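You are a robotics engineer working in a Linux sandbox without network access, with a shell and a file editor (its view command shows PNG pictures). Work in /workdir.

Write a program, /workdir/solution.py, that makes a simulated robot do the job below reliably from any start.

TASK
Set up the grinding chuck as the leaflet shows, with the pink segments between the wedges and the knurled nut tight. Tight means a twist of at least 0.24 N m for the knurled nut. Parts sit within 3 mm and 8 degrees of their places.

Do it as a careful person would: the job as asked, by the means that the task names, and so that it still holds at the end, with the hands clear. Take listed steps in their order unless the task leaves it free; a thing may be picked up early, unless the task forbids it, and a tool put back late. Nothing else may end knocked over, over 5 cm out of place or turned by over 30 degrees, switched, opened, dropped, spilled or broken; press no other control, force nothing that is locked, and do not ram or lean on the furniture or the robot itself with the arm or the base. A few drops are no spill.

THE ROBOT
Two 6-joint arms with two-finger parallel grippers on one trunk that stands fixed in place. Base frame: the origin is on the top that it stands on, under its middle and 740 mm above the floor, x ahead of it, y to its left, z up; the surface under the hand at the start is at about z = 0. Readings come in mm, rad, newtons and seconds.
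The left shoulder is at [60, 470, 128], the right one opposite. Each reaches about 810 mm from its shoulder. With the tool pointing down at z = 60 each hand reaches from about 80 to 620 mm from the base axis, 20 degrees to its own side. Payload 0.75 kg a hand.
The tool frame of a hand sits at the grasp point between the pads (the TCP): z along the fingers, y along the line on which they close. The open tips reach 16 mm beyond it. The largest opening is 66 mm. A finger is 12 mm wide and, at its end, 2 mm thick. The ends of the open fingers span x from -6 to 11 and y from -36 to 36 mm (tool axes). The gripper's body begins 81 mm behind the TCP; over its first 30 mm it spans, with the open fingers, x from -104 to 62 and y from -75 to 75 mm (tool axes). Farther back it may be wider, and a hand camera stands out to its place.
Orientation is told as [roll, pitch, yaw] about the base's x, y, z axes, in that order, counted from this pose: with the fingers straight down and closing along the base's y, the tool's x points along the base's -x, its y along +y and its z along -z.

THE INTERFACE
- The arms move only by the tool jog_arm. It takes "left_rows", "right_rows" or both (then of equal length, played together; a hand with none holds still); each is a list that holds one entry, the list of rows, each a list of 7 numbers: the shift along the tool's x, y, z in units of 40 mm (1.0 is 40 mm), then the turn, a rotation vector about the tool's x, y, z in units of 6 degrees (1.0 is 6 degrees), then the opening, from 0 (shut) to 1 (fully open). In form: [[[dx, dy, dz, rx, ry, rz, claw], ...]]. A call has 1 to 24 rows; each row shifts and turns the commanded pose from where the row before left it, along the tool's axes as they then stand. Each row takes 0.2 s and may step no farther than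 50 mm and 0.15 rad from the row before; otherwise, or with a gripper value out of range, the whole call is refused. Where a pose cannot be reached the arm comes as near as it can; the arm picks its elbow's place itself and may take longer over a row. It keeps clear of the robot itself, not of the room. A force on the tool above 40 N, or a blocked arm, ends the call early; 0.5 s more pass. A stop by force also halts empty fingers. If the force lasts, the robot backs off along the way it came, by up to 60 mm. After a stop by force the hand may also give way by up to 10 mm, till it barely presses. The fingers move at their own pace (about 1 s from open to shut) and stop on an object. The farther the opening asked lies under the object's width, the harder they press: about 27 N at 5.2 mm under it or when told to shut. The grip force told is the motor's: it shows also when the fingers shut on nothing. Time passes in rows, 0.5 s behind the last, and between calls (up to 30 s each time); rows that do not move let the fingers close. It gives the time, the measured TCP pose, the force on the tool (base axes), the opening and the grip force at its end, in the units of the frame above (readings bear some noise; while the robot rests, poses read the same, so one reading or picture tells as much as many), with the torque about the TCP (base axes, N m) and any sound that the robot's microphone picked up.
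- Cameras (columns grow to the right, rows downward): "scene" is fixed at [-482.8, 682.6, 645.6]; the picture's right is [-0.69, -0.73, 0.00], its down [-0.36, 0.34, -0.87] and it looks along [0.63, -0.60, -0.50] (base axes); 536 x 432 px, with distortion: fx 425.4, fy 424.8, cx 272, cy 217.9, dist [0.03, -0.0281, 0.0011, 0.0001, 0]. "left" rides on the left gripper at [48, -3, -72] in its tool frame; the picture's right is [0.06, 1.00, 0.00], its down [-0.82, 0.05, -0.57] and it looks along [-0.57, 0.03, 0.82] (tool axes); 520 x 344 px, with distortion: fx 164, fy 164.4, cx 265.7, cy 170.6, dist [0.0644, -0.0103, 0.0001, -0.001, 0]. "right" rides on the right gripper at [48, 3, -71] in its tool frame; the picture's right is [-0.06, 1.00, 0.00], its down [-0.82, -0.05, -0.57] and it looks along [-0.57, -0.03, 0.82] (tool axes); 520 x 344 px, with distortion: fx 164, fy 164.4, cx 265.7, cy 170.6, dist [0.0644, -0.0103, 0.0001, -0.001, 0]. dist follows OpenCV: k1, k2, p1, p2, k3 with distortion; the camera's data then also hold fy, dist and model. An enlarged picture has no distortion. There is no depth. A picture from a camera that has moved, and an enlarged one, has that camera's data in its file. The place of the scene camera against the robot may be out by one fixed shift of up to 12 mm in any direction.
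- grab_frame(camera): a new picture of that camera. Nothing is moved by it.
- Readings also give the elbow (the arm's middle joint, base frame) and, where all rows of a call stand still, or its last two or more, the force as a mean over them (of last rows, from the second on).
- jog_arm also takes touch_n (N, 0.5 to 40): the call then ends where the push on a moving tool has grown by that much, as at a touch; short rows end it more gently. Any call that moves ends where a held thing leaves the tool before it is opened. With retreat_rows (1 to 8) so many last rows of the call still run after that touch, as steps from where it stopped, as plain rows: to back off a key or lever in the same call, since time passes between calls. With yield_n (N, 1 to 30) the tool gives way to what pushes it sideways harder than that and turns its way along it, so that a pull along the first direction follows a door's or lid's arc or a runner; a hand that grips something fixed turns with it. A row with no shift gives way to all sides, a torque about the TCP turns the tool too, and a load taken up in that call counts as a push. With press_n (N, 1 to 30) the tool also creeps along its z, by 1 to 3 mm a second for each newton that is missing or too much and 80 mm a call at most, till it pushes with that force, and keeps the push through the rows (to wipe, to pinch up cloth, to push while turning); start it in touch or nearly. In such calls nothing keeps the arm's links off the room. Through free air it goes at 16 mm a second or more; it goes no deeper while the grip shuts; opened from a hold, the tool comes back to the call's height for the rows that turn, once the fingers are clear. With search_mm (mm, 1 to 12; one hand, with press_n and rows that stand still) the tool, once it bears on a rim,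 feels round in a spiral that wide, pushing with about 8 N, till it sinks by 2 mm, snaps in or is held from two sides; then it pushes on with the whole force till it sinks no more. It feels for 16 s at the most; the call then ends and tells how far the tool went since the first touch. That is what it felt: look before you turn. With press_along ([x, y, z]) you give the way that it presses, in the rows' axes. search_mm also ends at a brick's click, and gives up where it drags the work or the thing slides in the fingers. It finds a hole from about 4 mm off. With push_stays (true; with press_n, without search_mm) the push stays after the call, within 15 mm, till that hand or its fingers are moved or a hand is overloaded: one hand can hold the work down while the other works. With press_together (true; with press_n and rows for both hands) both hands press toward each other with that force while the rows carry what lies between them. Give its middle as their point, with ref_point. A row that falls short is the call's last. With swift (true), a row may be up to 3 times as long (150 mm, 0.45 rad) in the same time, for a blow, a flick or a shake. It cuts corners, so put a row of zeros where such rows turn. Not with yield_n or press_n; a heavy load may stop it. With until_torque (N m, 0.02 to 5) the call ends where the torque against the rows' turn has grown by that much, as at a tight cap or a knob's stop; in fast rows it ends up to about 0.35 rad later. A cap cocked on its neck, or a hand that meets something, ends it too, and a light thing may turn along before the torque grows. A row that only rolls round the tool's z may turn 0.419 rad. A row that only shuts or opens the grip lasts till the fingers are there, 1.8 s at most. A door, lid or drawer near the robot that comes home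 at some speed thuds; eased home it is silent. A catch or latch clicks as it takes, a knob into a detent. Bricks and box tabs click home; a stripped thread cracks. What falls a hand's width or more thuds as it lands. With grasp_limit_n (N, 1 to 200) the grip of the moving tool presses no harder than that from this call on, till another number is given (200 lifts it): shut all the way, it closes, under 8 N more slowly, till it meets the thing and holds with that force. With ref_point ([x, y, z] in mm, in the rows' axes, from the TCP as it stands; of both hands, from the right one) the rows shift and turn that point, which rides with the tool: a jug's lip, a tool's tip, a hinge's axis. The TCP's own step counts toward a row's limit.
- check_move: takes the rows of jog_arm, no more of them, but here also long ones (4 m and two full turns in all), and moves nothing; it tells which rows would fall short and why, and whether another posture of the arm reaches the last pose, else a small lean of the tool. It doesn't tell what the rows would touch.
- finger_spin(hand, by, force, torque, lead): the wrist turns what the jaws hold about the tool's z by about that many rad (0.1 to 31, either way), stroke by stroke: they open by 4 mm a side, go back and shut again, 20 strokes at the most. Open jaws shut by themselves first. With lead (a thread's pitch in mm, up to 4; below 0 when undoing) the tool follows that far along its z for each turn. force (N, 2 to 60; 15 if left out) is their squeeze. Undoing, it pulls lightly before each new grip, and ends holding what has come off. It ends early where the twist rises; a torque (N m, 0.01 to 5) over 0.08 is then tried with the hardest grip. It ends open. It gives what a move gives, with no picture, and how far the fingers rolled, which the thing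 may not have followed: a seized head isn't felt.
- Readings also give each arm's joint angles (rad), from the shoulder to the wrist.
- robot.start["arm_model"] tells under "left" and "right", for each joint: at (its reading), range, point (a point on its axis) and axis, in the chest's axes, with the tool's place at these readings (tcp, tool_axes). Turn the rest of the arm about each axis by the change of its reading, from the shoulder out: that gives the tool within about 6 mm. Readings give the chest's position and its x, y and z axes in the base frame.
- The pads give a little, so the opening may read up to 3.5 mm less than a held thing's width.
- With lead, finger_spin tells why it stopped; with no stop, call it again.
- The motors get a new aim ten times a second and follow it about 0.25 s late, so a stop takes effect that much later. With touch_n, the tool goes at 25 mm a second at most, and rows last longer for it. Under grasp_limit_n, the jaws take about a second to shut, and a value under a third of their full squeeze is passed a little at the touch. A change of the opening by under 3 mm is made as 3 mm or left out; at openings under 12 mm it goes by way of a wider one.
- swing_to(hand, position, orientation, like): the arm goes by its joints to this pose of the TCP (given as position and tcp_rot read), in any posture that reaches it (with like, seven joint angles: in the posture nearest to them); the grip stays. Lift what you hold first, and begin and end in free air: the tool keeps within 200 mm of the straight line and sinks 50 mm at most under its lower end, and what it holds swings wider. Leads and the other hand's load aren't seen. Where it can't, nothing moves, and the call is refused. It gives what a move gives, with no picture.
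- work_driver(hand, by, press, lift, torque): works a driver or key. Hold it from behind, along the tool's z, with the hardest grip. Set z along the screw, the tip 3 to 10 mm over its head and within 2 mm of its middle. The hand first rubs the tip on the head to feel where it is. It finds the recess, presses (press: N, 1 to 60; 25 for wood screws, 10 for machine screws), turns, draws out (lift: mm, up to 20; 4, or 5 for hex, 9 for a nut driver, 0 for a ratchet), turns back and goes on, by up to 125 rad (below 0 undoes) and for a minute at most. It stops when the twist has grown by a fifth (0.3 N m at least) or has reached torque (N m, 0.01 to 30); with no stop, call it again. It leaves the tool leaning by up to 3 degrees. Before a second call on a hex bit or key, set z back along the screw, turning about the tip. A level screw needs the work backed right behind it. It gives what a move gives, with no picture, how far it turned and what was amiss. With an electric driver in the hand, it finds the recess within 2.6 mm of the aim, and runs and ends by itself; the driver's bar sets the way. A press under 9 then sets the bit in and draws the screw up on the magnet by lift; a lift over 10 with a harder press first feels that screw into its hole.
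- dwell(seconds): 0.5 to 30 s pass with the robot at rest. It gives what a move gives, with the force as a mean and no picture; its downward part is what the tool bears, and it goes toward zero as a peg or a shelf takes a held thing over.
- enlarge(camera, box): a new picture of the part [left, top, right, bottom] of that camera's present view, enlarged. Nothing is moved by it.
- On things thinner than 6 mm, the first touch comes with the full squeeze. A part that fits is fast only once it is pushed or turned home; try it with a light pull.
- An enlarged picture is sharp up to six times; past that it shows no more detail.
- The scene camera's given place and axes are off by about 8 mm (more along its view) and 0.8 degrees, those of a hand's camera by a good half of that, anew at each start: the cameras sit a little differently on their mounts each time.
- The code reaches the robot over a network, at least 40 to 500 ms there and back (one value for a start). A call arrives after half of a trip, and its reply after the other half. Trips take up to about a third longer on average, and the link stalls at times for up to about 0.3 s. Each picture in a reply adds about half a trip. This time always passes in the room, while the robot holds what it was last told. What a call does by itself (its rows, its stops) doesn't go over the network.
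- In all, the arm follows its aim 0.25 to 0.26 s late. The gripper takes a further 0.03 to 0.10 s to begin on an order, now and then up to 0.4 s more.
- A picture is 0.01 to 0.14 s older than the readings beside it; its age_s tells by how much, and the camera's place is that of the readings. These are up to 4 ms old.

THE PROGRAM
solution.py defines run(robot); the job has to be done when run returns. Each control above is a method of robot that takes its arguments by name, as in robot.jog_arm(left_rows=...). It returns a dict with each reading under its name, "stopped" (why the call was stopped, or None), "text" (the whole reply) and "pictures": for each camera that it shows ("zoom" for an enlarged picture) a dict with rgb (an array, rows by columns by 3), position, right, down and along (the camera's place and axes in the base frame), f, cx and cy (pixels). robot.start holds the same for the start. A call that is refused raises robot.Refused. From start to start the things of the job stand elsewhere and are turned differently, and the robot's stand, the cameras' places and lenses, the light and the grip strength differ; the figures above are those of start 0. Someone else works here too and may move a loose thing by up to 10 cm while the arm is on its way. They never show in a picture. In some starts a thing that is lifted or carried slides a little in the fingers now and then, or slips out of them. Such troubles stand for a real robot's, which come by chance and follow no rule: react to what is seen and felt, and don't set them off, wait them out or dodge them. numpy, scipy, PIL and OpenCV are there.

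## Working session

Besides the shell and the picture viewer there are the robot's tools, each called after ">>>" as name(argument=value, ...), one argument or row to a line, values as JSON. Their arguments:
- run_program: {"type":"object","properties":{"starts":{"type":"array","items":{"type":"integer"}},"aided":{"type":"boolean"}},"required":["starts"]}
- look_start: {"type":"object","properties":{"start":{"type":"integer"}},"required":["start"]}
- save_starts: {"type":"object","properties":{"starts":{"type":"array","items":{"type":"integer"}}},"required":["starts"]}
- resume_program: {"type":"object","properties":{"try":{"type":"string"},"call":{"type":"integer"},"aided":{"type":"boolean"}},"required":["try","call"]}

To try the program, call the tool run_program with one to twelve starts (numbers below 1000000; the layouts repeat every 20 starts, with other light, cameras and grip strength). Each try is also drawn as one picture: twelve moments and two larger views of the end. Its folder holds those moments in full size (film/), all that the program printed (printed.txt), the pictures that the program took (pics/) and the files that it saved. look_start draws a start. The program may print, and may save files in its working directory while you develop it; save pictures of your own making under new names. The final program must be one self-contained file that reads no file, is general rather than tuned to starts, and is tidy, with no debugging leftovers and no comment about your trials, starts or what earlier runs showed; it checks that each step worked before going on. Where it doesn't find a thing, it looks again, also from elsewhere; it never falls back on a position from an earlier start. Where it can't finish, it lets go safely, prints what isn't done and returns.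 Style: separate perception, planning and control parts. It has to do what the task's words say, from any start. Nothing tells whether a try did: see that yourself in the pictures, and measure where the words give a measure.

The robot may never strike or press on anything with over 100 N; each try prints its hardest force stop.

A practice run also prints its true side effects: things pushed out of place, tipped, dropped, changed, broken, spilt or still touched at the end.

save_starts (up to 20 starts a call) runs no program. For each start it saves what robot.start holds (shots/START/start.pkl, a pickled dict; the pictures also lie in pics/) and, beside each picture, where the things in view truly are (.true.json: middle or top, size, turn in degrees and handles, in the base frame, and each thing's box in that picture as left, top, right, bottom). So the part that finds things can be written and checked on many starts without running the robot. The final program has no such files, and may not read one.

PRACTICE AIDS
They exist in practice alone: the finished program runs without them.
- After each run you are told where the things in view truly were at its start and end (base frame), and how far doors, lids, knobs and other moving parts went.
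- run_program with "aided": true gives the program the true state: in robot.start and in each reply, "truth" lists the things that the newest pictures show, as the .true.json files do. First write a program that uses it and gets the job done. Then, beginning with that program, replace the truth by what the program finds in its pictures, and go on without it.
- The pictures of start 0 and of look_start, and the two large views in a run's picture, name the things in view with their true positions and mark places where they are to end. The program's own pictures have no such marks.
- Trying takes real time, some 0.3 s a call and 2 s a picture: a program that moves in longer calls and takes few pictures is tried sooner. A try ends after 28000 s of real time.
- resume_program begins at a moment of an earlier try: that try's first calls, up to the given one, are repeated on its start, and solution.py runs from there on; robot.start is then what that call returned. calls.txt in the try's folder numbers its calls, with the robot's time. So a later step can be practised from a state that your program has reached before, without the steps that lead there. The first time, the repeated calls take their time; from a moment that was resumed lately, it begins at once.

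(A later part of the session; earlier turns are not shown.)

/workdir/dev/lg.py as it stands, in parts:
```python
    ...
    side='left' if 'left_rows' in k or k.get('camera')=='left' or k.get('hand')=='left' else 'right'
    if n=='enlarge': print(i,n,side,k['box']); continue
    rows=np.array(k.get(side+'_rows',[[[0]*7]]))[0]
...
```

```bash
cd /workdir; sed -i "s/    if n=='enlarge': print(i,n,side,k\['box'\]); continue/    if n=='enlarge': continue\n    if n=='check_move': print(i,n,side); continue/" dev/lg.py; for s in 60 61 64 68 94 97; do echo "--- $s"; awk '/== knurled/{p=1} p' runs/020_start$s/trace.txt | cut -c1-170 | head -42; done
```

```text
--- 60
691 == knurled nut right seat 0 tilt 1 0 width 32 from [ 198.7 -244.7   11.9] up 1.0 t 830
695  part 0.73 [ 0.9 -0.4 -3.4 -0.3  0.3  0.8]
698  part 0.73 [ 0.1 -0.  -1.1 -0.1  0.2 -0.8]
708  held 0.78 [0.1 0.  0.9 0.1 0.5 0.4] 31.3
711  held 0.8 [ 0.  -0.1  1.1 -0.1  0.5  0.3] 31.3
711  aim [ 2.6 -0.7 15.3 -0.1  0.3 -0.2] chuck 0.41 [ 0.4 -0.4 -0.7 -0.1 -0.2  0.1]
719  held 0.81 [ 0.  -0.1  1.1 -0.1  0.5  0.2] 31.3
719  aim [-0.  -0.2 15.5 -0.1  0.  -0.1] chuck 0.41 [ 0.3 -0.6 -0.9 -0.1 -0.2  0.2]
721  lower 1.0 [1.7, 9.1, 13.9]
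723  held 0.81 [ 0.  -0.1  1.1 -0.1  0.6  0.1] 31.3
723  aim [-0.   0.1  8.3 -0.   0.2 -0.2] chuck 0.41 [ 0.6 -0.6 -0.9 -0.1 -0.2  0.1]
726  held 0.81 [ 0.  -0.1  1.  -0.2  0.6 -0. ] 31.3
726  aim [-0.2 -0.8 17.  -0.3  0.2 -0.3] chuck 0.42 [ 0.1 -0.3 -0.9 -0.1 -0.2  0.2]
729  lower 0.9 [2.2, 13.8, 9.5]
731  held 0.81 [ 0.4  0.6  1.  -0.5  0.7  0.1] 30.9
731  aim [-0.1  0.1  8.5  0.   0.1  0.3] chuck 0.41 [ 0.2 -0.3 -1.1 -0.2 -0.2  0.1]
734  held 0.8 [ 0.6  1.  -0.7 -0.4  0.6  0.3] 30.9
734  aim [ 0.2  1.7 14.6 -0.1  0.1  0.5] chuck 0.41 [ 0.  -0.2 -1.1  0.  -0.2  0.1]
739  held 0.8 [ 0.7  1.  -0.7 -0.4  0.6  0.3] 30.9
739  aim [-0.3  0.2 15.5  0.3 -0.   0.1] chuck 0.41 [ 0.3 -0.3 -0.9 -0.1 -0.1  0.1]
741  lower 1.2 [2.9, 15.7, 7.9]
743  held 0.8 [ 0.7  1.1 -0.8 -0.3  0.5  0.5] 30.9
743  aim [-0.2  0.1  8.5  0.   0.1  0.3] chuck 0.41 [ 0.1 -0.6 -1.  -0.2 -0.1  0.1]
746  held 0.8 [ 0.7  1.1 -1.  -0.5  0.5  0.7] 30.9
746  aim [-0.   0.2 16.  -0.3  0.1  0.4] chuck 0.42 [ 0.2 -0.3 -1.2 -0.1 -0.2  0.2]
748  lower 1.1 [1.2, 8.8, 14.0]
750  held 0.81 [ 0.6  0.8 -0.9 -0.7  0.6  0.9] 30.9
750  aim [-0.2  0.1  8.5 -0.   0.1  0. ] chuck 0.41 [ 0.4 -0.1 -1.1 -0.1 -0.2  0.1]
753  held 0.8 [ 0.6  0.8 -1.  -0.7  0.5  0.9] 30.9
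753  aim [ 0.4  0.4 16.   0.1  0.   0. ] chuck 0.42 [-0.2 -0.3 -0.9 -0.1 -0.1  0.2]
753 TROUBLE in insert : the knurled nut does not go into its place score 0.42
753  recover 30.9 True
756  held 0.78 [ 0.6  0.9 -1.2 -0.7  0.6  1.1] 30.9
756  aim [-0.6 -0.7 10.8 -0.1 -0.   0.2] chuck 0.42 [-0.2 -0.3 -0.9 -0.1 -0.1  0.2]
759  lower -0.7 [0.6, -3.7, 13.4]
763 == knurled nut right seat 0 tilt 0 0 width 32 from [ 100.  -180.     7.5] up 1.0 t 904
767  part 0.76 [-1.4  0.3  0.4 -0.  -0.1  0.3]
770  part 0.73 [-0.   0.2 -0.6  0.  -0.1  1.1]
777  held 0.77 [ 0.4 -0.2  0.2 -0.4 -0.1  0.2] 30.9
780  held 0.78 [ 0.2 -0.2  0.3 -0.4  0.3  0.2] 30.9
780  aim [-0.6 -0.1 14.9  0.3  0.6 -0.4] chuck 0.43 [ 0.1 -0.1 -0.6 -0.1 -0.2  0.1]
782  lower 0.8 [3.2, 10.9, 15.1]
--- 61
646 == knurled nut right seat 0 tilt 0 0 width 32 from [ 299.2 -278.5    8.8] up 1.0 t 934
650  part 0.83 [ 0.1  0.4 -2.1 -0.3  0.1 -1.7]
653  part 0.76 [-0.   0.4 -0.7 -0.1  0.2 -0.2]
659  held 0.84 [-0.2  0.4 -0.4 -0.2  0.1  0.1] 31.2
662  held 0.83 [-0.2  0.3 -0.2 -0.3  0.2  0.3] 31.2
662  aim [-2.2 -0.7 14.8 -0.5 -0.4  0.3] chuck 0.49 [-0.   0.1 -0.5  0.1  0.4 -0.2]
668  held 0.84 [-0.2  0.3 -0.2 -0.3  0.2  0.2] 31.2
668  aim [ 0.1 -0.4 15.3 -0.1  0.1 -0.3] chuck 0.49 [-0.4  0.  -0.6  0.1  0.4 -0.2]
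670  lower 0.7 [0.0, -4.6, 10.4]
672  held 0.85 [-0.2  1.8 -0.3  0.1 -0.3  0.4] 31.2
672  aim [-0.6 -0.1  8.2 -0.1 -0.4 -0. ] chuck 0.47 [-0.4 -0.1 -0.9  0.1  0.4 -0.2]
674  STOP stopped in row 1 (right hand): the held thing left the tool; the commanded  [-0.2, -1.1, -1.3] [173.8   3.9  84.6]
676 TROUBLE in see_held : the knurled nut is not between the fingers as it should be score 0.33
676  recover 0.0 True
679  search ['knurled nut']
770 end t 1196 cpu 85
--- 64
685 == knurled nut right seat 0 tilt 0 0 width 32 from [ 220.3 -278.4    8.2] up 1.0 t 977
691  part 0.89 [-0.6  0.6 -1.6 -0.2 -0.   2.2]
694  part 0.79 [-0.1  0.2  0.2 -0.1  0.2  2.4]
701  held 0.84 [ 0.1 -0.2 -0.6 -0.3 -0.2 -0. ] 31.1
705  held 0.85 [ 0.3 -0.2 -0.5 -0.3 -0.2  0.2] 31.1
705  aim [ 1.   2.2 17.9  0.6  0.1  0.3] chuck 0.51 [ 0.   0.1 -0.5 -0.1  0.4 -0.4]
709  held 0.85 [ 0.3 -0.3 -0.5 -0.4 -0.2  0.5] 31.1
709  aim [-0.2  0.6 17.  -0.1  0.1  0.5] chuck 0.51 [-0.2 -0.  -0.8 -0.2  0.4 -0.5]
712  lower 0.9 [1.4, 6.4, 10.1]
714  held 0.85 [ 1.5 -0.9 -0.7 -0.2 -0.2  0.8] 31.1
714  aim [ 0.3 -0.5  8.1  0.4  0.2  0.2] chuck 0.48 [-0.1  0.2 -0.9 -0.1  0.4 -0.6]
718  held 0.83 [-0.2  0.1  3.2 -0.3  0.1  1. ] 31.1
718  aim [  -0.5   -0.1    7.6    0.6    0.5 -142.7] chuck 0.45 [-0.3 -0.2 -1.5  0.2  0.4  0.4]
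723  held 0.84 [-0.3  0.1  3.7 -0.2  0.1  1. ] 31.1
723  aim [  -0.5   -0.1    7.7    0.5    0.4 -143.9] chuck 0.45 [-0.  -0.  -1.6  0.2  0.4  0.4]
728  held 0.84 [-0.3  0.2  3.9  0.   0.   1.1] 31.1
728  aim [  -0.5   -0.1    7.7    0.4    0.3 -143.6] chuck 0.44 [-0.2  0.1 -1.7  0.2  0.3  0.2]
733  held 0.84 [-0.3  0.2  4.2  0.4  0.2  1.4] 31.1
733  aim [  -0.6   -0.1    7.6    0.4    0.2 -143.4] chuck 0.44 [-0.2  0.1 -1.4  0.3  0.4  0.5]
734 TROUBLE in start_thread : the nut does not take the thread score 0.44
734  recover 31.1 True
736  STOP stopped in row 4 (right hand): the held thing left the tool; the commanded  [-0.7, -5.3, -1.6] [164.3  -4.1 117.3]
736 TROUBLE in travel : the right arm stopped in row 4 (right hand): the held thing left the tool score 0.44
739 end t 1086 cpu 45
--- 68
736 == knurled nut right seat 0 tilt 1 0 width 32 from [ 185.1 -243.9    8.8] up 1.0 t 1115
740  part 0.86 [ 0.4 -0.8 -0.4 -0.2 -0.2 -0.8]
743  part 0.81 [-0.3  0.  -0.  -0.1 -0.2 -0.8]
754  held 0.84 [-0.1 -0.3 -0.6 -0.3 -0.1 -0.1] 31.2
757  held 0.86 [-0.1 -0.4 -0.5 -0.5 -0.1 -0.1] 31.2
757  aim [-1.3 -1.1 16.8 -0.5  0.2 -0. ] chuck 0.5 [ 0.6 -0.3 -1.1  0.3 -0.1 -0.1]
764  held 0.87 [-0.1 -0.4 -0.5 -0.4 -0.1 -0.1] 31.2
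764  aim [ 0.7  0.1 16.7  0.3 -0.1 -0.1] chuck 0.5 [ 0.2 -0.4 -1.3  0.2 -0.1 -0.1]
767  lower 1.6 [-0.2, 6.3, 17.3]
769  held 0.87 [ 0.1 -0.1 -0.6 -0.8 -0.2 -0. ] 31.2
769  aim [-0.1  0.3  8.7 -0.3 -0.  -0.1] chuck 0.51 [ 0.1 -0.7 -1.2  0.1 -0.   0. ]
772  held 0.87 [ 0.1 -0.1 -0.6 -0.8 -0.2  0. ] 31.2
772  aim [-0.4 -1.  15.4 -0.3 -0.  -0. ] chuck 0.5 [-0.  -0.6 -1.6  0.1 -0.   0.1]
775  held 0.86 [ 0.1 -0.1 -0.6 -0.8 -0.2  0.2] 31.2
775  aim [ 0.1 -0.2 16.8 -0.   0.2  0.3] chuck 0.49 [-0.1 -0.4 -1.4  0.1 -0.1 -0. ]
778  lower 1.6 [2.2, 4.8, 16.8]
780  held 0.87 [ 0.1 -0.1 -0.7 -1.3 -0.   0.1] 31.2
780  aim [-0.1  0.2  8.8 -0.2 -0.  -0. ] chuck 0.51 [ 0.2 -0.5 -1.4  0.1 -0.   0. ]
783  held 0.87 [ 0.2 -0.1 -0.8 -1.2 -0.1  0.1] 31.2
783  aim [-0.1 -0.1 15.9 -0.4 -0.  -0.1] chuck 0.51 [-0.1 -0.6 -1.6  0.1 -0.   0. ]
785  lower 1.7 [1.4, 6.4, 16.0]
787  held 0.87 [ 0.1 -0.3 -0.7 -1.7 -0.2  0.2] 31.2
787  aim [-0.1  0.2  8.8 -0.2 -0.   0.2] chuck 0.51 [ 0.3 -0.5 -1.4  0.1 -0.  -0. ]
790  held 0.87 [ 0.1 -0.3 -0.8 -1.7 -0.2  0.4] 31.2
790  aim [-0.2 -0.  16.8 -0.4 -0.   0.3] chuck 0.49 [ 0.1 -0.6 -1.9  0.2 -0.1  0.1]
793  lower 2.0 [1.8, 4.1, 17.6]
795  held 0.86 [-0.1 -0.7 -0.5 -1.9 -0.3  0.6] 31.2
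795  aim [-0.1  0.2  8.7 -0.2 -0.   0.1] chuck 0.51 [ 0.1 -0.5 -1.   0.2  0.  -0. ]
798  held 0.86 [-0.1 -0.7 -0.6 -1.9 -0.3  0.6] 31.2
798  aim [-0.1  0.  15.8 -0.4  0.   0.2] chuck 0.51 [-0.1 -0.6 -1.9  0.1  0.  -0. ]
798 TROUBLE in insert : the knurled nut does not go into its place score 0.51
798  recover 31.2 True
801  held 0.84 [-0.1 -0.6 -0.7 -1.8 -0.3  0.8] 31.2
801  aim [ 2.3  2.1 12.6  0.2 -0.2  0.1] chuck 0.51 [-0.1 -0.6 -1.9  0.1  0.  -0. ]
803  held 0.84 [-0.1 -0.6 -0.7 -1.8 -0.3  0.9] 31.2
803  aim [ 0.6  0.4 12.4  0.   0.1  0. ] chuck 0.51 [-0.1 -0.6 -1.9  0.1  0.  -0. ]
806  lower 0.1 [-3.2, -2.6, 17.5]
810 == knurled nut right seat 0 tilt 0 0 width 32 from [ 160.  -240.     7.5] up 1.0 t 1218
814  part 0.8 [ 0.   0.7  0.9  0.1  0.  -0.1]
817  part 0.78 [ 0.4 -0.2 -0.6 -0.  -0.1 -0.8]
823  held 0.83 [ 0.1 -0.3 -0.1 -0.2  0.  -0.1] 31.0
826  held 0.86 [ 0.1 -0.4  0.1 -0.2 -0.1 -0.1] 31.0
--- 94
576 == knurled nut right seat 0 tilt 1 0 width 32 from [ 220.7 -241.5    9.2] up 1.0 t 718
580  part 0.73 [-1.  -0.3 -2.  -0.4  0.5 -1.4]
583  part 0.73 [ 0.1 -0.1 -0.6 -0.1  0.2 -1.3]
590  held 0.78 [ 0.2  0.5  0.5  0.1 -0.1  0.1] 31.0
593  held 0.81 [ 0.1  0.4  0.7 -0.1 -0.1  0.1] 31.0
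593  aim [ 0.2 -0.7 15.8 -0.3 -0.3  0.2] chuck 0.48 [-0.3  0.1  0.1 -0.1  0.3 -0.4]
595  lower 0.3 [1.6, 10.0, 14.5]
597  held 0.81 [ 0.2  0.4  0.7  0.3 -0.2  0.1] 31.0
597  aim [-0.3  0.1  7.9 -0.  -0.3 -0.2] chuck 0.47 [-0.5  0.1 -0.3  0.1  0.2 -0.2]
598  STOP stopped in row 9 (right hand): the held thing left the tool; the commanded  [-2.8, -10.0, -3.8] [179.5  -3.4  84.7]
601 TROUBLE in see_held : the knurled nut is not between the fingers as it should be score 0.0
601  recover 0.0 True
604  search ['knurled nut']
702 end t 954 cpu 54
--- 97
603 == knurled nut right seat 0 tilt 0 0 width 32 from [ 244.4 -261.3    9.6] up 1.0 t 812
607  part 0.81 [-0.2  0.2 -2.7 -0.1  0.1  0.2]
610  part 0.79 [-0.3  0.3 -0.5  0.1  0.1  0.4]
616  held 0.83 [-0.5 -0.5 -0.4 -0.3  0.4 -0.3] 30.9
619  held 0.87 [-0.5 -0.5 -0.3 -0.3  0.5 -0.3] 30.9
619  aim [-0.2 -0.3 15.7  0.3 -0.5  0.5] chuck 0.48 [ 0.1  0.1 -0.3 -0.2  0.4 -0.2]
621  lower 0.3 [1.9, 10.0, 15.1]
623  held 0.85 [-0.5 -0.6 -0.3  0.1  0.1 -0.4] 30.9
623  aim [-0.8 -0.2  7.6  0.2 -0.5 -0.3] chuck 0.46 [-0.3  0.2 -0.3 -0.2  0.5 -0.1]
625  STOP stopped in row 2 (right hand): the held thing left the tool; the commanded  [-0.1, -1.1, -1.4] [171.3   1.8  84.1]
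627 TROUBLE in see_held : the knurled nut is not between the fingers as it should be score 0.34
627  recover 0.0 True
630  search ['knurled nut']
639  take_in - + seg(131,-70)
723 end t 1055 cpu 79
```

```bash
cd /workdir; awk '/== knurled/{p++} p>1' runs/020_start60/trace.txt | cut -c1-170 | tail -n +6; python3 dev/lg.py 020_start60 782 900 | cut -c1-230; python3 dev/lg.py 020_start94 593 600 | cut -c1-250;  python3 dev/lg.py 020_start64 710 718 | cut -c1-250
```

```text
780  aim [-0.6 -0.1 14.9  0.3  0.6 -0.4] chuck 0.43 [ 0.1 -0.1 -0.6 -0.1 -0.2  0.1]
782  lower 0.8 [3.2, 10.9, 15.1]
784  held 0.78 [ 0.3 -0.1  0.2 -0.3  0.4  0. ] 30.9
784  aim [ 0.1 -0.1  8.3  0.   0.1 -0.3] chuck 0.43 [ 0.1 -0.1 -0.8  0.  -0.2  0.1]
787  held 0.78 [ 0.4 -0.1 -0.1 -0.2  0.4  0. ] 30.9
787  aim [ 0.1 -0.1 15.4  0.2  0.4 -0.3] chuck 0.43 [ 0.1 -0.2 -0.9 -0.  -0.2  0.1]
789  lower 1.3 [0.4, 6.1, 14.1]
791  held 0.78 [ 0.8 -0.1 -0.2 -0.1  0.8 -0.1] 30.9
791  aim [ 0.1 -0.   8.3  0.1  0.1 -0.3] chuck 0.43 [ 0.3  0.1 -0.7 -0.  -0.2  0.1]
794  held 0.78 [ 0.8 -0.1 -0.3 -0.1  1.  -0.1] 30.9
794  aim [-0.2 -0.9 15.2  0.   0.2 -0.5] chuck 0.43 [ 0.3 -0.2 -0.9  0.  -0.2  0.1]
796  lower 1.1 [-1.2, -1.5, 9.4]
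798  held 0.78 [ 0.7 -0.1 -0.4 -0.   1.3 -0.1] 30.9
798  aim [ 0.1 -0.1  8.2  0.   0.1 -0. ] chuck 0.42 [ 0.2 -0.2 -0.8  0.1 -0.1  0. ]
801  held 0.78 [ 0.9 -0.1 -1.2  0.1  1.2  0.1] 30.9
801  aim [ 0.8 -0.5 17.6  0.2 -0.   0.1] chuck 0.42 [ 0.3 -0.4 -0.7  0.  -0.2  0.1]
805  held 0.78 [ 0.9 -0.1 -1.1  0.   1.3  0.1] 30.9
805  aim [-0.6 -0.3 16.5 -0.   0.2  0.2] chuck 0.42 [ 0.4 -0.  -0.7 -0.  -0.2  0.1]
808  lower 1.0 [1.9, 7.4, 15.4]
810  held 0.78 [ 0.7 -0.1 -1.2  0.   1.3  0.2] 30.9
810  aim [ 0.1 -0.1  8.2  0.   0.2 -0.1] chuck 0.43 [ 0.4 -0.4 -0.7 -0.  -0.2  0.1]
813  held 0.78 [ 0.9 -0.1 -1.5  0.   1.3  0.2] 30.9
813  aim [-1.4 -0.4 17.2  0.2  0.1 -0.1] chuck 0.43 [ 0.2 -0.  -0.8  0.  -0.3  0.1]
820  held 0.78 [ 0.9 -0.1 -1.5  0.   1.3  0.2] 30.9
820  aim [ 0.7  0.1 16.3 -0.1 -0.3 -0.1] chuck 0.42 [ 0.4 -0.2 -0.7  0.1 -0.2  0.1]
820 TROUBLE in insert : the knurled nut does not go into its place score 0.42
820  recover 30.9 True
823  held 0.78 [ 0.9 -0.1 -1.7  0.1  1.2  0.3] 30.9
823  aim [ 1.5 -0.4 10.6 -0.1 -0.2 -0.1] chuck 0.42 [ 0.4 -0.2 -0.7  0.1 -0.2  0.1]
826  lower -0.4 [1.4, 3.1, 6.6]
830 == knurled nut right seat 0 tilt 0 0 width 32 from [ 100.  -180.     7.5] up 1.0 t 972
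834  part 0.7 [ 1.1 -1.   0.4  0.1 -0.   0.8]
837  part 0.72 [ 0.1 -0.2 -0.7 -0.   0.   0.1]
843  held 0.76 [-0.3 -0.3 -0.4  0.   0.4 -0.3] 30.9
846  held 0.79 [-0.5 -0.4 -0.1 -0.2  0.7 -0.4] 30.9
846  aim [ 1.5  1.1 16.1 -0.1 -0.  -0.1] chuck 0.46 [ 0.2 -0.3 -0.4 -0.1 -0.2  0.2]
851  held 0.79 [-0.5 -0.4 -0.1 -0.2  0.7 -0.5] 30.9
851  aim [ 0.4 -0.  16.3 -0.1 -0.1 -0. ] chuck 0.47 [ 0.2 -0.3 -0.5 -0.  -0.1  0.1]
854  lower 0.8 [-0.6, -3.9, 8.8]
856  held 0.79 [-0.6 -0.4 -0.3 -0.4  1.2 -0.4] 30.9
856  aim [-0.  -0.2  8.  -0.1  0.2 -0. ] chuck 0.46 [ 0.3 -0.3 -0.5 -0.1 -0.2  0.2]
860  held 0.8 [-0.7 -0.5  4.   0.3 -0.6 -0.4] 30.9
860  aim [  0.3   0.2   6.6   0.2   0.4 157.4] chuck 0.38 [ 0.  -0.  -0.2 -0.   0.1  0.6]
867  regrip 0.79 5.96
875  regrip 0.78 4.92
881  regrip 0.76 3.63
887  regrip 0.76 2.23
895  regrip 0.75 0.89
897  STOP stopped in row 15 (right hand): the torque grew by the amount asked; the co [-1.1, -2.3, -1.2] [159.4   2.1  80.2]
901  regrip 0.75 -0.25
914  tighten 0.365
920  released 0.78 [ 0.3 -0.4  0.9  0.3  0.   0.3]
923 end t 1108 cpu 53
782 jog r 5 [ 1.7  0.4 23.7] rz 0.0 q -0.171 M 0.03 [165.0, 0.0] t 928.0 [166.   -1.   85.6] F [3.2, 10.9, 15.1] gap 30.9 25.9 ('nut', [165.0, 0.0, 75.0], -26.0)   
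785 jog r 5 [ -3.8  -1.  -33.7] rz 0.0 q -0.171 M -0.03 [165.0, 0.0] t 930.1 [166.1  -1.   92.9] F [-2.0, -2.1, -10.3] gap 30.9 26.6 ('nut', [165.0, 0.0, 82.0], -26.0)   
788 jog r 3 [2.5 0.5 9. ] rz -0.01 q -0.175 M -0.03 [165.0, 0.0] t 931.9 [166.4  -1.7  88.6] F [5.4, 21.8, -0.6] gap 30.9 26.2 ('nut', [165.0, 0.0, 78.0], -26.0)   
789 jog r 5 [ 1.8  0.9 24.4] rz 0.01 q -0.173 M 0.08 [165.0, 0.0] t 933.4 [166.2  -1.4  86.1] F [0.4, 6.1, 14.1] gap 30.9 26.0 ('nut', [165.0, 0.0, 75.0], -26.0)   
792 jog r 5 [ -3.9  -1.6 -34.4] rz 0.0 q -0.171 M -0.03 [165.0, 0.0] t 935.5 [167.   -2.   92.9] F [0.1, -1.1, -9.9] gap 30.9 26.3 ('nut', [166.0, 0.0, 82.0], -26.0)   
795 jog r 6 [ 4.5  1.5 29.1] rz -0.01 q -0.176 M -0.04 [165.0, 0.0] t 937.9 [167.4  -1.7  89.1] F [1.5, 4.1, 6.4] gap 30.9 24.9 ('nut', [166.0, 0.0, 78.0], -26.0)   
796 jog r 3 [ 0.2 -0.1  4.9] rz 0.0 q -0.176 M 0.05 [165.0, 0.0] t 939.0 [166.2  -1.8  86.1] F [-1.2, -1.5, 9.4] gap 30.9 26.1 ('nut', [165.0, 0.0, 75.0], -25.0)   
799 jog r 5 [ -4.5  -1.5 -34.3] rz 0.0 q -0.178 M -0.01 [165.0, 0.0] t 941.1 [166.6  -1.5  96.3] F [1.7, 9.1, -5.0] gap 30.9 25.5 ('nut', [165.0, 1.0, 85.0], -25.0)   
802 jog r 3 [3.  0.6 3.6] rz 0.0 q -0.168 M 0.01 [165.0, 0.0] t 942.9 [166.6  -2.7  95.4] F [5.0, 20.3, -0.7] gap 30.9 25.3 ('nut', [166.0, -1.0, 84.0], -26.0)   
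803 jog r 3 [-0.7  0.7 15.2] rz -0.01 q -0.176 M -0.03 [165.0, 0.0] t 944.0 [166.4  -2.4  95.2] F [-3.9, -19.4, -3.6] gap 30.9 26.4 ('nut', [165.0, -1.0, 83.0], -25.0)   
806 jog r 3 [2.  0.6 7. ] rz 0.0 q -0.173 M 0.04 [165.0, 0.0] t 945.8 [166.5  -1.6  92.4] F [0.7, 3.9, 4.4] gap 30.9 25.2 ('nut', [165.0, 0.0, 81.0], -26.0)   
807 jog r 3 [0.  0.3 3.7] rz -0.0 q -0.173 M 0.04 [165.0, 0.0] t 947.0 [166.4  -1.4  88.2] F [1.1, 4.0, 5.5] gap 30.9 26.5 ('nut', [165.0, 0.0, 77.0], -26.0)   
808 jog r 3 [0.1 0.1 3.7] rz 0.0 q -0.173 M -0.01 [165.0, 0.0] t 948.1 [166.3  -2.   87. ] F [1.9, 7.4, 15.4] gap 30.9 25.9 ('nut', [165.0, 0.0, 75.0], -26.0)   
811 jog r 5 [ -4.2  -1.9 -33.2] rz 0.0 q -0.175 M -0.01 [165.0, 0.0] t 950.2 [166.3  -3.3  96.2] F [0.7, 9.4, -4.6] gap 30.9 26.3 ('nut', [165.0, -1.0, 84.0], -26.0)   
814 jog r 4 [ 0.2  0.8 18.3] rz -0.0 q -0.175 M -0.03 [165.0, 0.0] t 952.2 [167.1  -1.2  95.4] F [-4.4, -17.4, -3.7] gap 30.9 26.3 ('nut', [166.0, 1.0, 83.0], -26.0)   
815 jog r 3 [  2.1   0.6 -14.2] rz -0.0 q -0.175 M 0.04 [165.0, 0.0] t 953.3 [167.1  -3.2  95.7] F [4.6, 21.4, -0.6] gap 30.9 26.3 ('nut', [166.0, -1.0, 84.0], -26.0)   
816 jog r 3 [-0.7  0.6 14. ] rz -0.0 q -0.171 M 0.01 [165.0, 0.0] t 954.5 [166.   -3.   94.5] F [-2.4, -16.2, -1.6] gap 30.9 26.3 ('nut', [165.0, -1.0, 83.0], -26.0)   
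817 jog r 3 [-0.1  0.1  0. ] rz -0.0 q -0.171 M 0.01 [165.0, 0.0] t 955.7 [165.8  -2.7  94.6] F [-2.9, -14.5, -2.0] gap 30.9 26.4 ('nut', [165.0, 0.0, 83.0], -26.0)   
818 jog r 3 [-0.1  0.  -0. ] rz 0.0 q -0.171 M 0.01 [165.0, 0.0] t 956.9 [165.9  -1.5  95.4] F [-3.1, -18.9, -4.4] gap 30.9 26.0 ('nut', [165.0, 1.0, 83.0], -26.0)   
821 jog r 7 [ -2.2  -1.  -43.1] rz 0.0 q -0.171 M 0.0 [165.0, 0.0] t 959.4 [165.5  -1.1 120.5] F [0.3, -0.9, -9.9] gap 30.9 25.9 ('nut', [164.0, 1.0, 108.0], -26.0)   
822 jog r 17 [188.9  55.4 100.9] rz 0.0 q -0.087 M -0.12 [165.0, 0.0] t 963.5 [ 104.2 -182.    31.4] F [0.2, 2.8, 7.0] gap 30.9 26.4 ('nut', [102.0, -180.0, 19.0], -26.0)   
824 jog r 3 [0.7 0.5 4.6] rz 0.0 q -0.094 M 0.03 [165.0, 0.0] t 964.8 [ 103.  -182.3   27.7] F [-0.2, 3.5, 6.3] gap 30.9 26.1 ('nut', [101.0, -180.0, 15.0], -26.0)   
825 jog r 3 [ 0.1 -0.7  4. ] rz 0.0 q -0.096 M 0.03 [165.0, 0.0] t 966.0 [ 103.8 -182.7   24.3] F [-1.0, 1.8, 5.8] gap 30.9 25.9 ('nut', [102.0, -180.0, 11.0], -26.0)   
826 jog r 3 [0.  0.5 4. ] rz -0.0 q -0.093 M -0.02 [165.0, 0.0] t 967.1 [ 104.7 -182.6   20.4] F [1.4, 3.1, 6.6] gap 30.9 25.6 ('nut', [103.0, -180.0, 8.0], -26.0)   
827 jog r 2 [-4.5 -1.2 -6.4] rz 0.0 q -0.093 M -0.07 [165.0, 0.0] t 968.1 [ 105.  -182.7   20.4] F [-1.1, -2.1, -4.6] gap 30.9 25.8 ('nut', [103.0, -180.0, 8.0], -26.0)   
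828 jog r 2 [0. 0. 0.] rz 0.0 q -0.091 M 0.03 [165.0, 0.0] t 969.7 [ 104.8 -182.6   20.4] F [0.3, -2.0, -1.5] gap 41.1 0.1 ('nut', [103.0, -180.0, 8.0], -26.0)   
829 jog r 6 [ -4.3  -1.7 -50.7] rz 0.0 q -0.093 M -0.01 [165.0, 0.0] t 971.5 [ 105.3 -182.2   67.3] F [-0.1, -0.9, -9.7] gap 41.1 0.0 ('nut', [103.0, -180.0, 8.0], -26.0)   
830 swi r 1 [0 0 0] rz 0.0 q -0.094 M -0.05 [165.0, 0.0] t 972.3 [ 105.2 -182.1   67.4] F [1.5, -0.1, 3.8] gap 41.1 0.1 ('nut', [103.0, -180.0, 8.0], -26.0)   
831 jog r 2 [0. 0. 0.] rz 0.0 q -0.098 M 0.03 [165.0, 0.0] t 973.9 [ 105.1 -182.2   67.3] F [-1.3, -0.1, -0.8] gap 45.9 0.0 ('nut', [103.0, -180.0, 8.0], -26.0)   
832 jog r 12 [ -4.5   0.6 -36.8] rz -0.53 q -0.611 M 0.0 [165.0, 0.0] t 976.9 [ 104.2 -182.6   97.8] F [-0.7, -2.4, -4.8] gap 45.9 0.0 ('nut', [103.0, -180.0, 8.0], -26.0)   
835 check_move right
836 jog r 9 [ 0.9  0.7 61.5] rz -0.02 q -0.628 M -0.11 [165.0, 0.0] t 979.7 [ 105.1 -181.7   44.5] F [-0.6, 2.8, 7.3] gap 45.9 0.0 ('nut', [103.0, -180.0, 8.0], -26.0)   
838 jog r 5 [-0.3 -0.3 19.8] rz -0.01 q -0.637 M -0.06 [165.0, 0.0] t 981.5 [ 105.9 -180.    23.4] F [1.0, 3.6, 6.6] gap 45.9 0.1 ('nut', [103.0, -180.0, 8.0], -26.0)   
839 jog r 3 [-1.   1.6  4.7] rz -0.0 q -0.635 M 0.06 [165.0, 0.0] t 982.7 [ 104.9 -181.2   18.8] F [1.1, 3.1, 6.8] gap 45.9 0.1 ('nut', [103.0, -180.0, 8.0], -26.0)   
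840 jog r 2 [-2.1 -2.6 -5.5] rz 0.0 q -0.634 M 0.01 [165.0, 0.0] t 983.6 [ 105.1 -181.2   18.7] F [1.3, -3.9, -1.4] gap 45.9 0.0 ('nut', [103.0, -180.0, 8.0], -26.0)   
841 jog r 2 [0. 0. 0.] rz 0.0 q -0.635 M -0.06 [165.0, 0.0] t 985.0 [ 105.3 -180.7   18.8] F [-0.1, -1.9, -0.5] gap 30.9 25.9 ('nut', [104.0, -180.0, 8.0], -26.0)   
842 jog r 5 [ -2.9  -3.3 -25.8] rz -0.0 q -0.642 M 0.03 [165.0, 0.0] t 986.6 [ 105.7 -181.    38.3] F [-0.7, -0.9, -10.8] gap 30.9 25.9 ('nut', [104.0, -180.0, 27.0], -26.0)   
844 jog r 17 [-126.1 -138.1  -44. ] rz 0.01 q -0.702 M -0.01 [165.0, 0.0] t 990.9 [164.7   1.1  94.1] F [0.5, 4.0, 5.3] gap 30.9 25.9 ('nut', [164.0, 2.0, 83.0], -27.0)   
847 jog r 4 [ -0.1  -0.9 -17.8] rz -0.01 q -0.707 M 0.01 [165.0, 0.0] t 992.9 [166.    0.8  93.7] F [3.9, 19.7, -1.3] gap 30.9 26.0 ('nut', [165.0, 1.0, 83.0], -27.0)   
848 jog r 3 [ 0.8  0.6 -0.6] rz -0.0 q -0.709 M -0.05 [165.0, 0.0] t 994.1 [166.3  -2.   93.9] F [5.8, 21.5, 0.5] gap 30.9 25.8 ('nut', [165.0, -2.0, 83.0], -26.0)   
849 jog r 3 [-3.1 -1.2 14.1] rz 0.0 q -0.709 M 0.01 [165.0, 0.0] t 995.3 [165.8  -0.1  94.3] F [-4.5, -20.1, -4.7] gap 30.9 26.1 ('nut', [165.0, 0.0, 83.0], -26.0)   
852 jog r 3 [3.5 1.8 8.1] rz 0.0 q -0.709 M 0.0 [165.0, 0.0] t 997.1 [165.6  -1.5  88.9] F [0.6, 4.6, 6.1] gap 30.9 25.9 ('nut', [165.0, -1.0, 78.0], -26.0)   
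853 jog r 3 [-3.8 -2.  -0.7] rz -0.0 q -0.71 M 0.0 [165.0, 0.0] t 998.3 [165.5  -0.7  88.6] F [-2.4, -10.7, 1.4] gap 30.9 26.1 ('nut', [164.0, 0.0, 78.0], -26.0)   
854 jog r 3 [2.8 3.4 8. ] rz -0.0 q -0.712 M -0.1 [165.0, 0.0] t 999.5 [166.1  -0.4  86.1] F [-0.6, -3.9, 8.8] gap 30.9 25.8 ('nut', [165.0, 0.0, 75.0], -26.0)   
857 jog r 7 [ 0.1  0.1 -0. ] rz -2.14 q -2.822 M -0.37 [165.0, 0.0] t 1002.1 [165.9  -1.5  81.6] F [-0.6, -0.9, 6.0] gap 31.3 25.9 ('nut', [165.0, 0.0, 75.0], -24.0)   
858 jog r 18 [-0.1 -0.2  0. ] rz 5.67 q 2.819 M 0.03 [165.0, 0.0] t 1006.4 [166.4  -1.2  80.7] F [-1.4, -10.9, -0.1] gap 30.9 26.3 ('nut', [165.0, 0.0, 74.0], 13.0)   
861 jog r 2 [0. 0. 0.] rz 0.0 q 2.819 M 0.05 [165.0, 0.0] t 1009.0 [166.3  -1.2  80.7] F [-0.8, -3.3, -1.8] gap 42.2 0.0 ('nut', [165.0, 0.0, 74.0], 13.0)   
862 jog r 18 [ 0.2  0.2 -0. ] rz -5.67 q -2.84 M 0.02 [165.0, 0.0] t 1013.1 [164.4  -1.3  79.8] F [0.8, 2.9, 4.8] gap 42.2 0.1 ('nut', [165.0, 0.0, 74.0], 13.0)   
864 jog r 3 [ 3.6  0.9 -5.4] rz 0.01 q -2.845 M 0.04 [165.0, 0.0] t 1014.5 [164.8  -0.3  83. ] F [-4.0, -18.1, -3.1] gap 42.2 0.0 ('nut', [165.0, 0.0, 74.0], 13.0)   
865 jog r 3 [-0.3 -0.  -0.4] rz 0.0 q -2.84 M 0.0 [165.0, 0.0] t 1015.8 [165.5   0.1  85.2] F [-5.2, -19.9, -3.3] gap 42.2 0.0 ('nut', [165.0, 0.0, 74.0], 13.0)   
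866 jog r 3 [-1.7  0.8 -4.2] rz -0.01 q -2.84 M -0.02 [165.0, 0.0] t 1017.0 [166.6  -0.1  84.6] F [2.5, 12.0, 2.8] gap 42.2 0.0 ('nut', [165.0, 0.0, 74.0], 13.0)   
867 jog r 2 [ 1.5 -0.5 -2.8] rz -0.0 q -2.84 M 0.01 [165.0, 0.0] t 1017.9 [167.   -0.1  84.7] F [-2.1, -5.8, -4.2] gap 42.2 0.0 ('nut', [165.0, 0.0, 74.0], 13.0)   
868 jog r 2 [0. 0. 0.] rz 0.0 q -2.84 M 0.03 [165.0, 0.0] t 1019.1 [166.6  -0.   84.7] F [-0.8, -2.6, 0.3] gap 31.3 26.3 ('nut', [165.0, 0.0, 74.0], 13.0)   
869 jog r 18 [-0.1 -0.2  0. ] rz 5.69 q 2.833 M 0.03 [165.0, 0.0] t 1023.3 [166.    0.   83.7] F [0.0, 2.4, 0.1] gap 31.3 25.9 ('nut', [165.0, 0.0, 72.0], 48.0)   
870 jog r 2 [0. 0. 0.] rz 0.0 q 2.838 M 0.03 [165.0, 0.0] t 1024.5 [167.   -0.2  83.6] F [1.6, 4.0, -2.3] gap 42.2 0.1 ('nut', [165.0, 0.0, 72.0], 48.0)   
871 jog r 18 [ 0.2  0.2 -0. ] rz -5.69 q -2.834 M -0.04 [165.0, 0.0] t 1028.7 [167.1  -0.2  83.9] F [-0.2, 1.3, -2.3] gap 42.2 0.0 ('nut', [165.0, 0.0, 72.0], 48.0)   
873 jog r 3 [-2.7 -0.6 10.8] rz 0.01 q -2.838 M 0.0 [165.0, 0.0] t 1030.0 [166.3  -1.1  83.3] F [-1.4, -6.6, 1.3] gap 42.2 0.0 ('nut', [165.0, 0.0, 72.0], 48.0)   
874 jog r 3 [ 2.8 -0.5 -9.5] rz 0.0 q -2.834 M 0.0 [165.0, 0.0] t 1031.2 [165.9   0.   83.5] F [-0.2, -1.8, -1.3] gap 42.2 0.0 ('nut', [165.0, 0.0, 72.0], 48.0)   
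875 jog r 2 [-0.6  0.3 -0.2] rz -0.0 q -2.834 M 0.01 [165.0, 0.0] t 1032.2 [165.9   0.3  83.6] F [1.3, 6.2, 0.9] gap 42.2 0.0 ('nut', [165.0, 0.0, 72.0], 48.0)   
876 jog r 2 [0. 0. 0.] rz 0.0 q -2.834 M 0.04 [165.0, 0.0] t 1033.5 [166.7   0.3  83.6] F [0.7, -0.2, -1.3] gap 31.3 26.0 ('nut', [165.0, 0.0, 72.0], 48.0)   
877 jog r 18 [-0.1 -0.2  0. ] rz 5.68 q 2.836 M 0.09 [165.0, 0.0] t 1037.8 [166.2   0.1  82.1] F [1.4, 2.3, 0.3] gap 31.3 25.4 ('nut', [165.0, 0.0, 71.0], 84.0)   
878 jog r 2 [0. 0. 0.] rz 0.0 q 2.847 M 0.04 [165.0, 0.0] t 1038.9 [166.1   0.1  82.2] F [1.5, 2.2, -2.2] gap 42.2 0.1 ('nut', [165.0, 0.0, 71.0], 83.0)   
879 jog r 18 [ 0.2  0.2 -0. ] rz -5.7 q -2.84 M -0.05 [165.0, 0.0] t 1043.1 [166.   -0.4  82.8] F [0.6, 1.4, -3.0] gap 42.2 0.1 ('nut', [165.0, 0.0, 71.0], 83.0)   
881 jog r 2 [-0.3  0.3  0.7] rz 0.01 q -2.845 M 0.04 [165.0, 0.0] t 1044.2 [166.2  -0.4  83. ] F [0.1, -2.5, -2.6] gap 42.2 0.0 ('nut', [165.0, 0.0, 71.0], 83.0)   
882 jog r 2 [0. 0. 0.] rz 0.0 q -2.845 M 0.01 [165.0, 0.0] t 1045.6 [166.1  -0.3  83.1] F [0.6, 1.8, 0.4] gap 31.3 26.1 ('nut', [165.0, 0.0, 71.0], 83.0)   
883 jog r 18 [-0.1 -0.2  0. ] rz 5.69 q 2.845 M 0.07 [165.0, 0.0] t 1049.9 [166.2  -0.6  81.8] F [-0.7, 1.5, 1.0] gap 31.3 25.8 ('nut', [165.0, 0.0, 70.0], 118.0)   
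884 jog r 2 [0. 0. 0.] rz 0.0 q 2.852 M 0.07 [165.0, 0.0] t 1051.1 [166.2  -0.6  81.9] F [0.2, 2.2, -1.7] gap 42.2 0.2 ('nut', [165.0, 0.0, 70.0], 118.0)   
885 jog r 18 [ 0.2  0.2 -0. ] rz -5.7 q -2.836 M 0.01 [165.0, 0.0] t 1055.3 [166.3  -0.9  82.4] F [0.2, 0.6, -3.6] gap 42.2 0.0 ('nut', [165.0, 0.0, 70.0], 118.0)   
887 jog r 2 [-0.3  0.5  0.4] rz 0.01 q -2.841 M -0.01 [165.0, 0.0] t 1056.4 [166.4  -0.8  82.6] F [-0.2, 1.0, -2.3] gap 42.2 0.1 ('nut', [165.0, 0.0, 70.0], 118.0)   
888 jog r 2 [0. 0. 0.] rz 0.0 q -2.838 M -0.01 [165.0, 0.0] t 1057.6 [166.1  -0.8  82.7] F [-1.1, -0.5, -0.1] gap 30.9 26.2 ('nut', [165.0, 0.0, 70.0], 118.0)   
889 jog r 18 [-0.1 -0.2  0. ] rz 5.69 q 2.841 M 0.05 [165.0, 0.0] t 1062.6 [166.2  -0.9  81.6] F [-0.3, -7.5, -1.6] gap 30.9 25.9 ('nut', [165.0, 0.0, 68.0], 152.0)   
890 jog r 2 [0. 0. 0.] rz 0.0 q 2.848 M 0.04 [165.0, 0.0] t 1063.8 [166.1  -0.8  81.9] F [-1.6, -8.4, -4.8] gap 42.2 0.0 ('nut', [165.0, 0.0, 68.0], 152.0)   
891 jog r 18 [ 0.2  0.2 -0. ] rz -5.7 q -2.84 M 0.0 [165.0, 0.0] t 1068.0 [166.5  -1.3  82.2] F [-2.0, -4.1, -2.9] gap 42.2 0.0 ('nut', [165.0, 0.0, 68.0], 152.0)   
893 jog r 3 [-2.  -0.4 15. ] rz 0.01 q -2.845 M 0.02 [165.0, 0.0] t 1069.3 [166.4  -1.1  78.8] F [0.9, 5.4, 5.4] gap 42.2 0.0 ('nut', [165.0, 0.0, 68.0], 152.0)   
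894 jog r 3 [ 2.6 -1.3 -4.8] rz 0.0 q -2.834 M 0.05 [165.0, 0.0] t 1070.5 [166.5  -0.2  79.6] F [-3.4, -19.0, -3.4] gap 42.2 0.1 ('nut', [165.0, 0.0, 68.0], 152.0)   
895 jog r 2 [ 0.   1.3 -7.5] rz 0.0 q -2.834 M -0.01 [165.0, 0.0] t 1071.5 [166.5  -0.2  79.8] F [1.2, 1.8, 0.0] gap 42.2 0.0 ('nut', [165.0, 0.0, 68.0], 152.0)   
896 jog r 2 [0. 0. 0.] rz 0.0 q -2.834 M -0.04 [165.0, 0.0] t 1072.8 [166.4  -0.1  79.8] F [0.6, 1.6, 0.2] gap 30.9 26.0 ('nut', [165.0, 0.0, 68.0], 152.0)   
897 jog r 18 [-0.1 -0.2  0. ] rz 5.68 q 1.55 M -0.3 [165.0, 0.0] t 1076.6 [165.1  -0.3  78.8] F [-1.1, -2.3, -1.2] gap 30.9 25.8 ('nut', [165.0, 0.0, 67.0], -92.0) stopped in row 15 (right hand): the torque grew by the amount aske
898 jog r 2 [0. 0. 0.] rz 0.0 q 1.536 M -0.06 [165.0, 0.0] t 1077.8 [165.9  -0.3  78.7] F [1.7, 5.7, 1.5] gap 42.2 0.0 ('nut', [165.0, 0.0, 67.0], -92.0)   
899 jog r 14 [ 0.1  0.2 -0. ] rz -4.39 q -2.847 M 0.02 [165.0, 0.0] t 1081.2 [165.8  -0.3  78.7] F [0.5, -1.2, -1.3] gap 42.2 0.0 ('nut', [165.0, 0.0, 67.0], -92.0)   
594 jog r 3 [-0.3  0.1  5.6] rz 0.01 q 0.267 M 0.05 [165.0, 0.0] t 741.5 [162.6   6.9  89.9] F [2.1, 3.6, 5.6] gap 31.0 23.6 ('nut', [166.0, 0.0, 78.0], -68.0)   
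595 jog r 3 [0.2 0.3 5.3] rz -0.0 q 0.267 M -0.04 [165.0, 0.0] t 742.8 [162.2   6.5  87.4] F [1.6, 10.0, 14.5] gap 31.0 24.4 ('nut', [165.0, 0.0, 75.0], -68.0)   
598 jog r 10 [-0.   0.1  0. ] rz -3.12 q -2.208 M 0.03 [164.0, 1.0] t 746.2 [185.3   3.1  85.8] F [-2.8, -10.0, -3.8] gap 0.0 19.0 ('nut', [164.0, 1.0, 75.0], -116.0) stopped in row 9 (right hand): the held thing left the tool; the comma  
599 jog r 16 [ 0.1 -0.1 -0. ] rz 5.06 q 2.84 M 0.06 [164.0, 1.0] t 750.0 [185.7   3.4  86.2] F [-0.9, -7.0, -1.6] gap 0.0 19.3 ('nut', [164.0, 1.0, 75.0], -70.0)   
710 jog r 5 [ 1.9 -0.2 23. ] rz 0.01 q 0.326 M -0.02 [165.0, 0.0] t 1020.6 [160.4   9.1  95.1] F [1.3, 2.1, 5.8] gap 31.1 32.6 ('nut', [167.0, 1.0, 81.0], -99.0)   
711 jog r 4 [-0.5  1.  -5.6] rz -0.01 q 0.326 M 0.01 [165.0, 0.0] t 1022.2 [160.    8.7  91.8] F [3.3, 11.4, 2.4] gap 31.1 33.0 ('nut', [167.0, 1.0, 77.0], -99.0)   
712 jog r 4 [ 1.3 -0.4 13.4] rz 0.0 q 0.326 M -0.08 [165.0, 0.0] t 1023.7 [158.9   9.2  89.8] F [1.4, 6.4, 10.1] gap 31.1 33.2 ('nut', [165.0, 0.0, 75.0], -100.0)   
715 jog r 10 [ 0.1  0.1 -0. ] rz -3.18 q -2.824 M -0.38 [165.0, 0.0] t 1027.7 [158.5   7.9  86.2] F [-1.7, -3.0, 4.0] gap 31.1 33.3 ('nut', [165.0, 0.0, 75.0], -97.0)   
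716 jog r 18 [-0.1 -0.3  0. ] rz 5.67 q 2.805 M 0.05 [165.0, 0.0] t 1032.1 [158.2   8.2  84.8] F [-1.1, -2.2, 2.4] gap 31.1 32.8 ('nut', [165.0, 0.0, 74.0], -60.0)   
```

```bash
cd /workdir; for s in 60 61 64 68 83 86 94 97; do echo "--- $s"; grep -n -E "TROUBLE|STOP|unsettled" runs/020_start$s/trace.txt | grep -v nut | cut -c1-170; done; echo; grep -E "==|released" runs/020_start94/trace.txt | cut -c1-150
```

```text
--- 60
14:105  unsettled [1.1 0.5 0.4]
59:241  unsettled [ 1.3 -0.   0.3]
74:286  unsettled [1.6 1.5 0.2]
109:393 TROUBLE in check_seat : the pink segment does not sit right score 0.53
141:495  unsettled [1.2 1.7 0.4]
293:897  STOP stopped in row 15 (right hand): the torque grew by the amount asked; the co [-1.1, -2.3, -1.2] [159.4   2.1  80.2]
--- 61
38:173  unsettled [ 1.3 -0.2  0.2]
49:197 TROUBLE in see_part : the steel wedge is not where it was score 0.02
97:340  unsettled [ 1.6 -0.7  0.3]
206:674  STOP stopped in row 1 (right hand): the held thing left the tool; the commanded  [-0.2, -1.1, -1.3] [173.8   3.9  84.6]
--- 64
35:158  STOP stopped in row 6 (right hand): the held thing left the tool; the commanded  [1.0, 2.7, 2.1] [  -3.3 -186.5  108.3]
36:158 TROUBLE in travel : the right arm stopped in row 6 (right hand): the held thing left the tool score 0.79
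56:204 TROUBLE in see_part : the steel wedge is not where it was score 0.07
97:329  unsettled [ 1.1 -0.4  0.4]
191:611  STOP stopped in row 6 (left hand): the held thing left the tool; the commanded p [-1.7, 1.1, 0.9] [244.7 374.  129.7]
192:611 TROUBLE in travel : the left arm stopped in row 6 (left hand): the held thing left the tool score 0.63
239:736  STOP stopped in row 4 (right hand): the held thing left the tool; the commanded  [-0.7, -5.3, -1.6] [164.3  -4.1 117.3]
240:736 TROUBLE in travel : the right arm stopped in row 4 (right hand): the held thing left the tool score 0.44
--- 68
80:258 TROUBLE in insert : the steel wedge does not go into its place score 0.61
99:313 TROUBLE in see_part : the steel wedge is not where it was score 0.02
192:593 TROUBLE in check_seat : the pink segment does not sit right score 0.53
432:1125  STOP stopped in row 7 (right hand): the torque grew by the amount asked; the com [0.9, -2.9, 1.4] [169.7 -56.4  83.8]
--- 83
169:559 TROUBLE in see_part : there is less room round the thick washer than it seemed score 0.78
--- 86
51:210  unsettled [1.1 1.8 0.2]
73:269 TROUBLE in jog : the right arm fell short of its target score 0.79
75:270 TROUBLE in jog : the right arm fell short of its target score 0.79
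76:271 TROUBLE in jog : the right arm fell short of its target score 0.79
--- 94
184:598  STOP stopped in row 9 (right hand): the held thing left the tool; the commanded  [-2.8, -10.0, -3.8] [179.5  -3.4  84.7]
--- 97
45:188 TROUBLE in see_part : the steel wedge is not where it was score 0.02
85:291 TROUBLE in check_seat : the steel wedge does not sit right score 0.58
198:625  STOP stopped in row 2 (right hand): the held thing left the tool; the commanded  [-0.1, -1.1, -1.4] [171.3   1.8  84.1]

77 == steel wedge right seat 2 tilt 1 0 width 20.5 from [ 105.3 -124.6   11.1] up 1.0 t 110
117  released 0.83 [ 0.2  0.   0.2 -0.   0.1 -0.1]
117 == steel wedge right seat 3 tilt 1 0 width 20.5 from [ 161.  -123.5   10.7] up 1.0 t 166
149  released 0.84 [-0.2 -0.3  0.4  0.  -0.2 -0.3]
149 == steel wedge right seat 1 tilt 0 0 width 20.5 from [  52.4 -256.1   11.3] up 1.0 t 201
182  released 0.86 [ 0.1 -0.3  0.8  0.1  0.   0.3]
182 == steel wedge right seat 4 tilt 0 0 width 20.5 from [ 165.4 -210.1   11.6] up 1.0 t 240
214  released 0.81 [-0.1  0.   0.3  0.5 -0.1  0. ]
214 == steel wedge right seat 0 tilt 0 0 width 20.5 from [ 124.5 -298.5   10.4] up 1.0 t 276
246  released 0.8 [-0.1 -0.2  1.2  0.2 -0.4  0. ]
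246 == steel wedge right seat 5 tilt 24 24 width 20.5 from [  15.9 -107.6   10.9] up 1.0 t 311
280  released 0.81 [-0.3 -0.8  0.7  0.2 -0.2  0.5]
280 == pink segment left seat 3 tilt 1 0 width 20.5 from [197.4 182.4  31.8] up 1.0 t 350
317  released 0.75 [-0.  -0.5 -0.1 -0.1  0.2 -0. ]
317 == pink segment left seat 2 tilt 0 0 width 20.5 from [ 16.  177.7  30.6] up 1.0 t 398
348  released 0.74 [ 0.1  0.1  0.5 -0.2 -0.4  0.2]
348 == pink segment left seat 1 tilt 0 0 width 20.5 from [145.9 236.9  32.3] up 1.0 t 437
378  released 0.74 [ 0.1  0.4  0.1  0.4 -0.1 -0.2]
378 == pink segment left seat 4 tilt 0 0 width 20.5 from [ 11.5 242.6  31.6] up 1.0 t 472
418  released 0.72 [ 0.4 -0.1  0.2  0.1 -0.1 -0.1]
418 == pink segment left seat 5 tilt 12 12 width 20.5 from [148.7 332.   32.7] up 1.0 t 525
463  released 0.81 [ 0.5 -0.2 -0.4  0.1  0.2  0.1]
463 == pink segment left seat 0 tilt 24 24 width 20.5 from [26.3 76.6 32. ] up 1.0 t 578
499  released 0.78 [-0.2 -0.9 -0.1  0.2  0.1 -0.4]
499 == star clamp left seat 0 tilt 0 0 width 30 from [259.7 332.5   9.6] up 1.0 t 618
541  released 0.69 [ 0.7 -0.6  0.5  0.   0.  -0.2]
541 == thick washer right seat 0 tilt 0 0 width 24 from [ 269.3 -317.8    4.4] up 1.0 t 669
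576  released 0.71 [ 0.8 -0.8  0.3 -0.2 -0.4 -0.3]
576 == knurled nut right seat 0 tilt 1 0 width 32 from [ 220.7 -241.5    9.2] up 1.0 t 718
```

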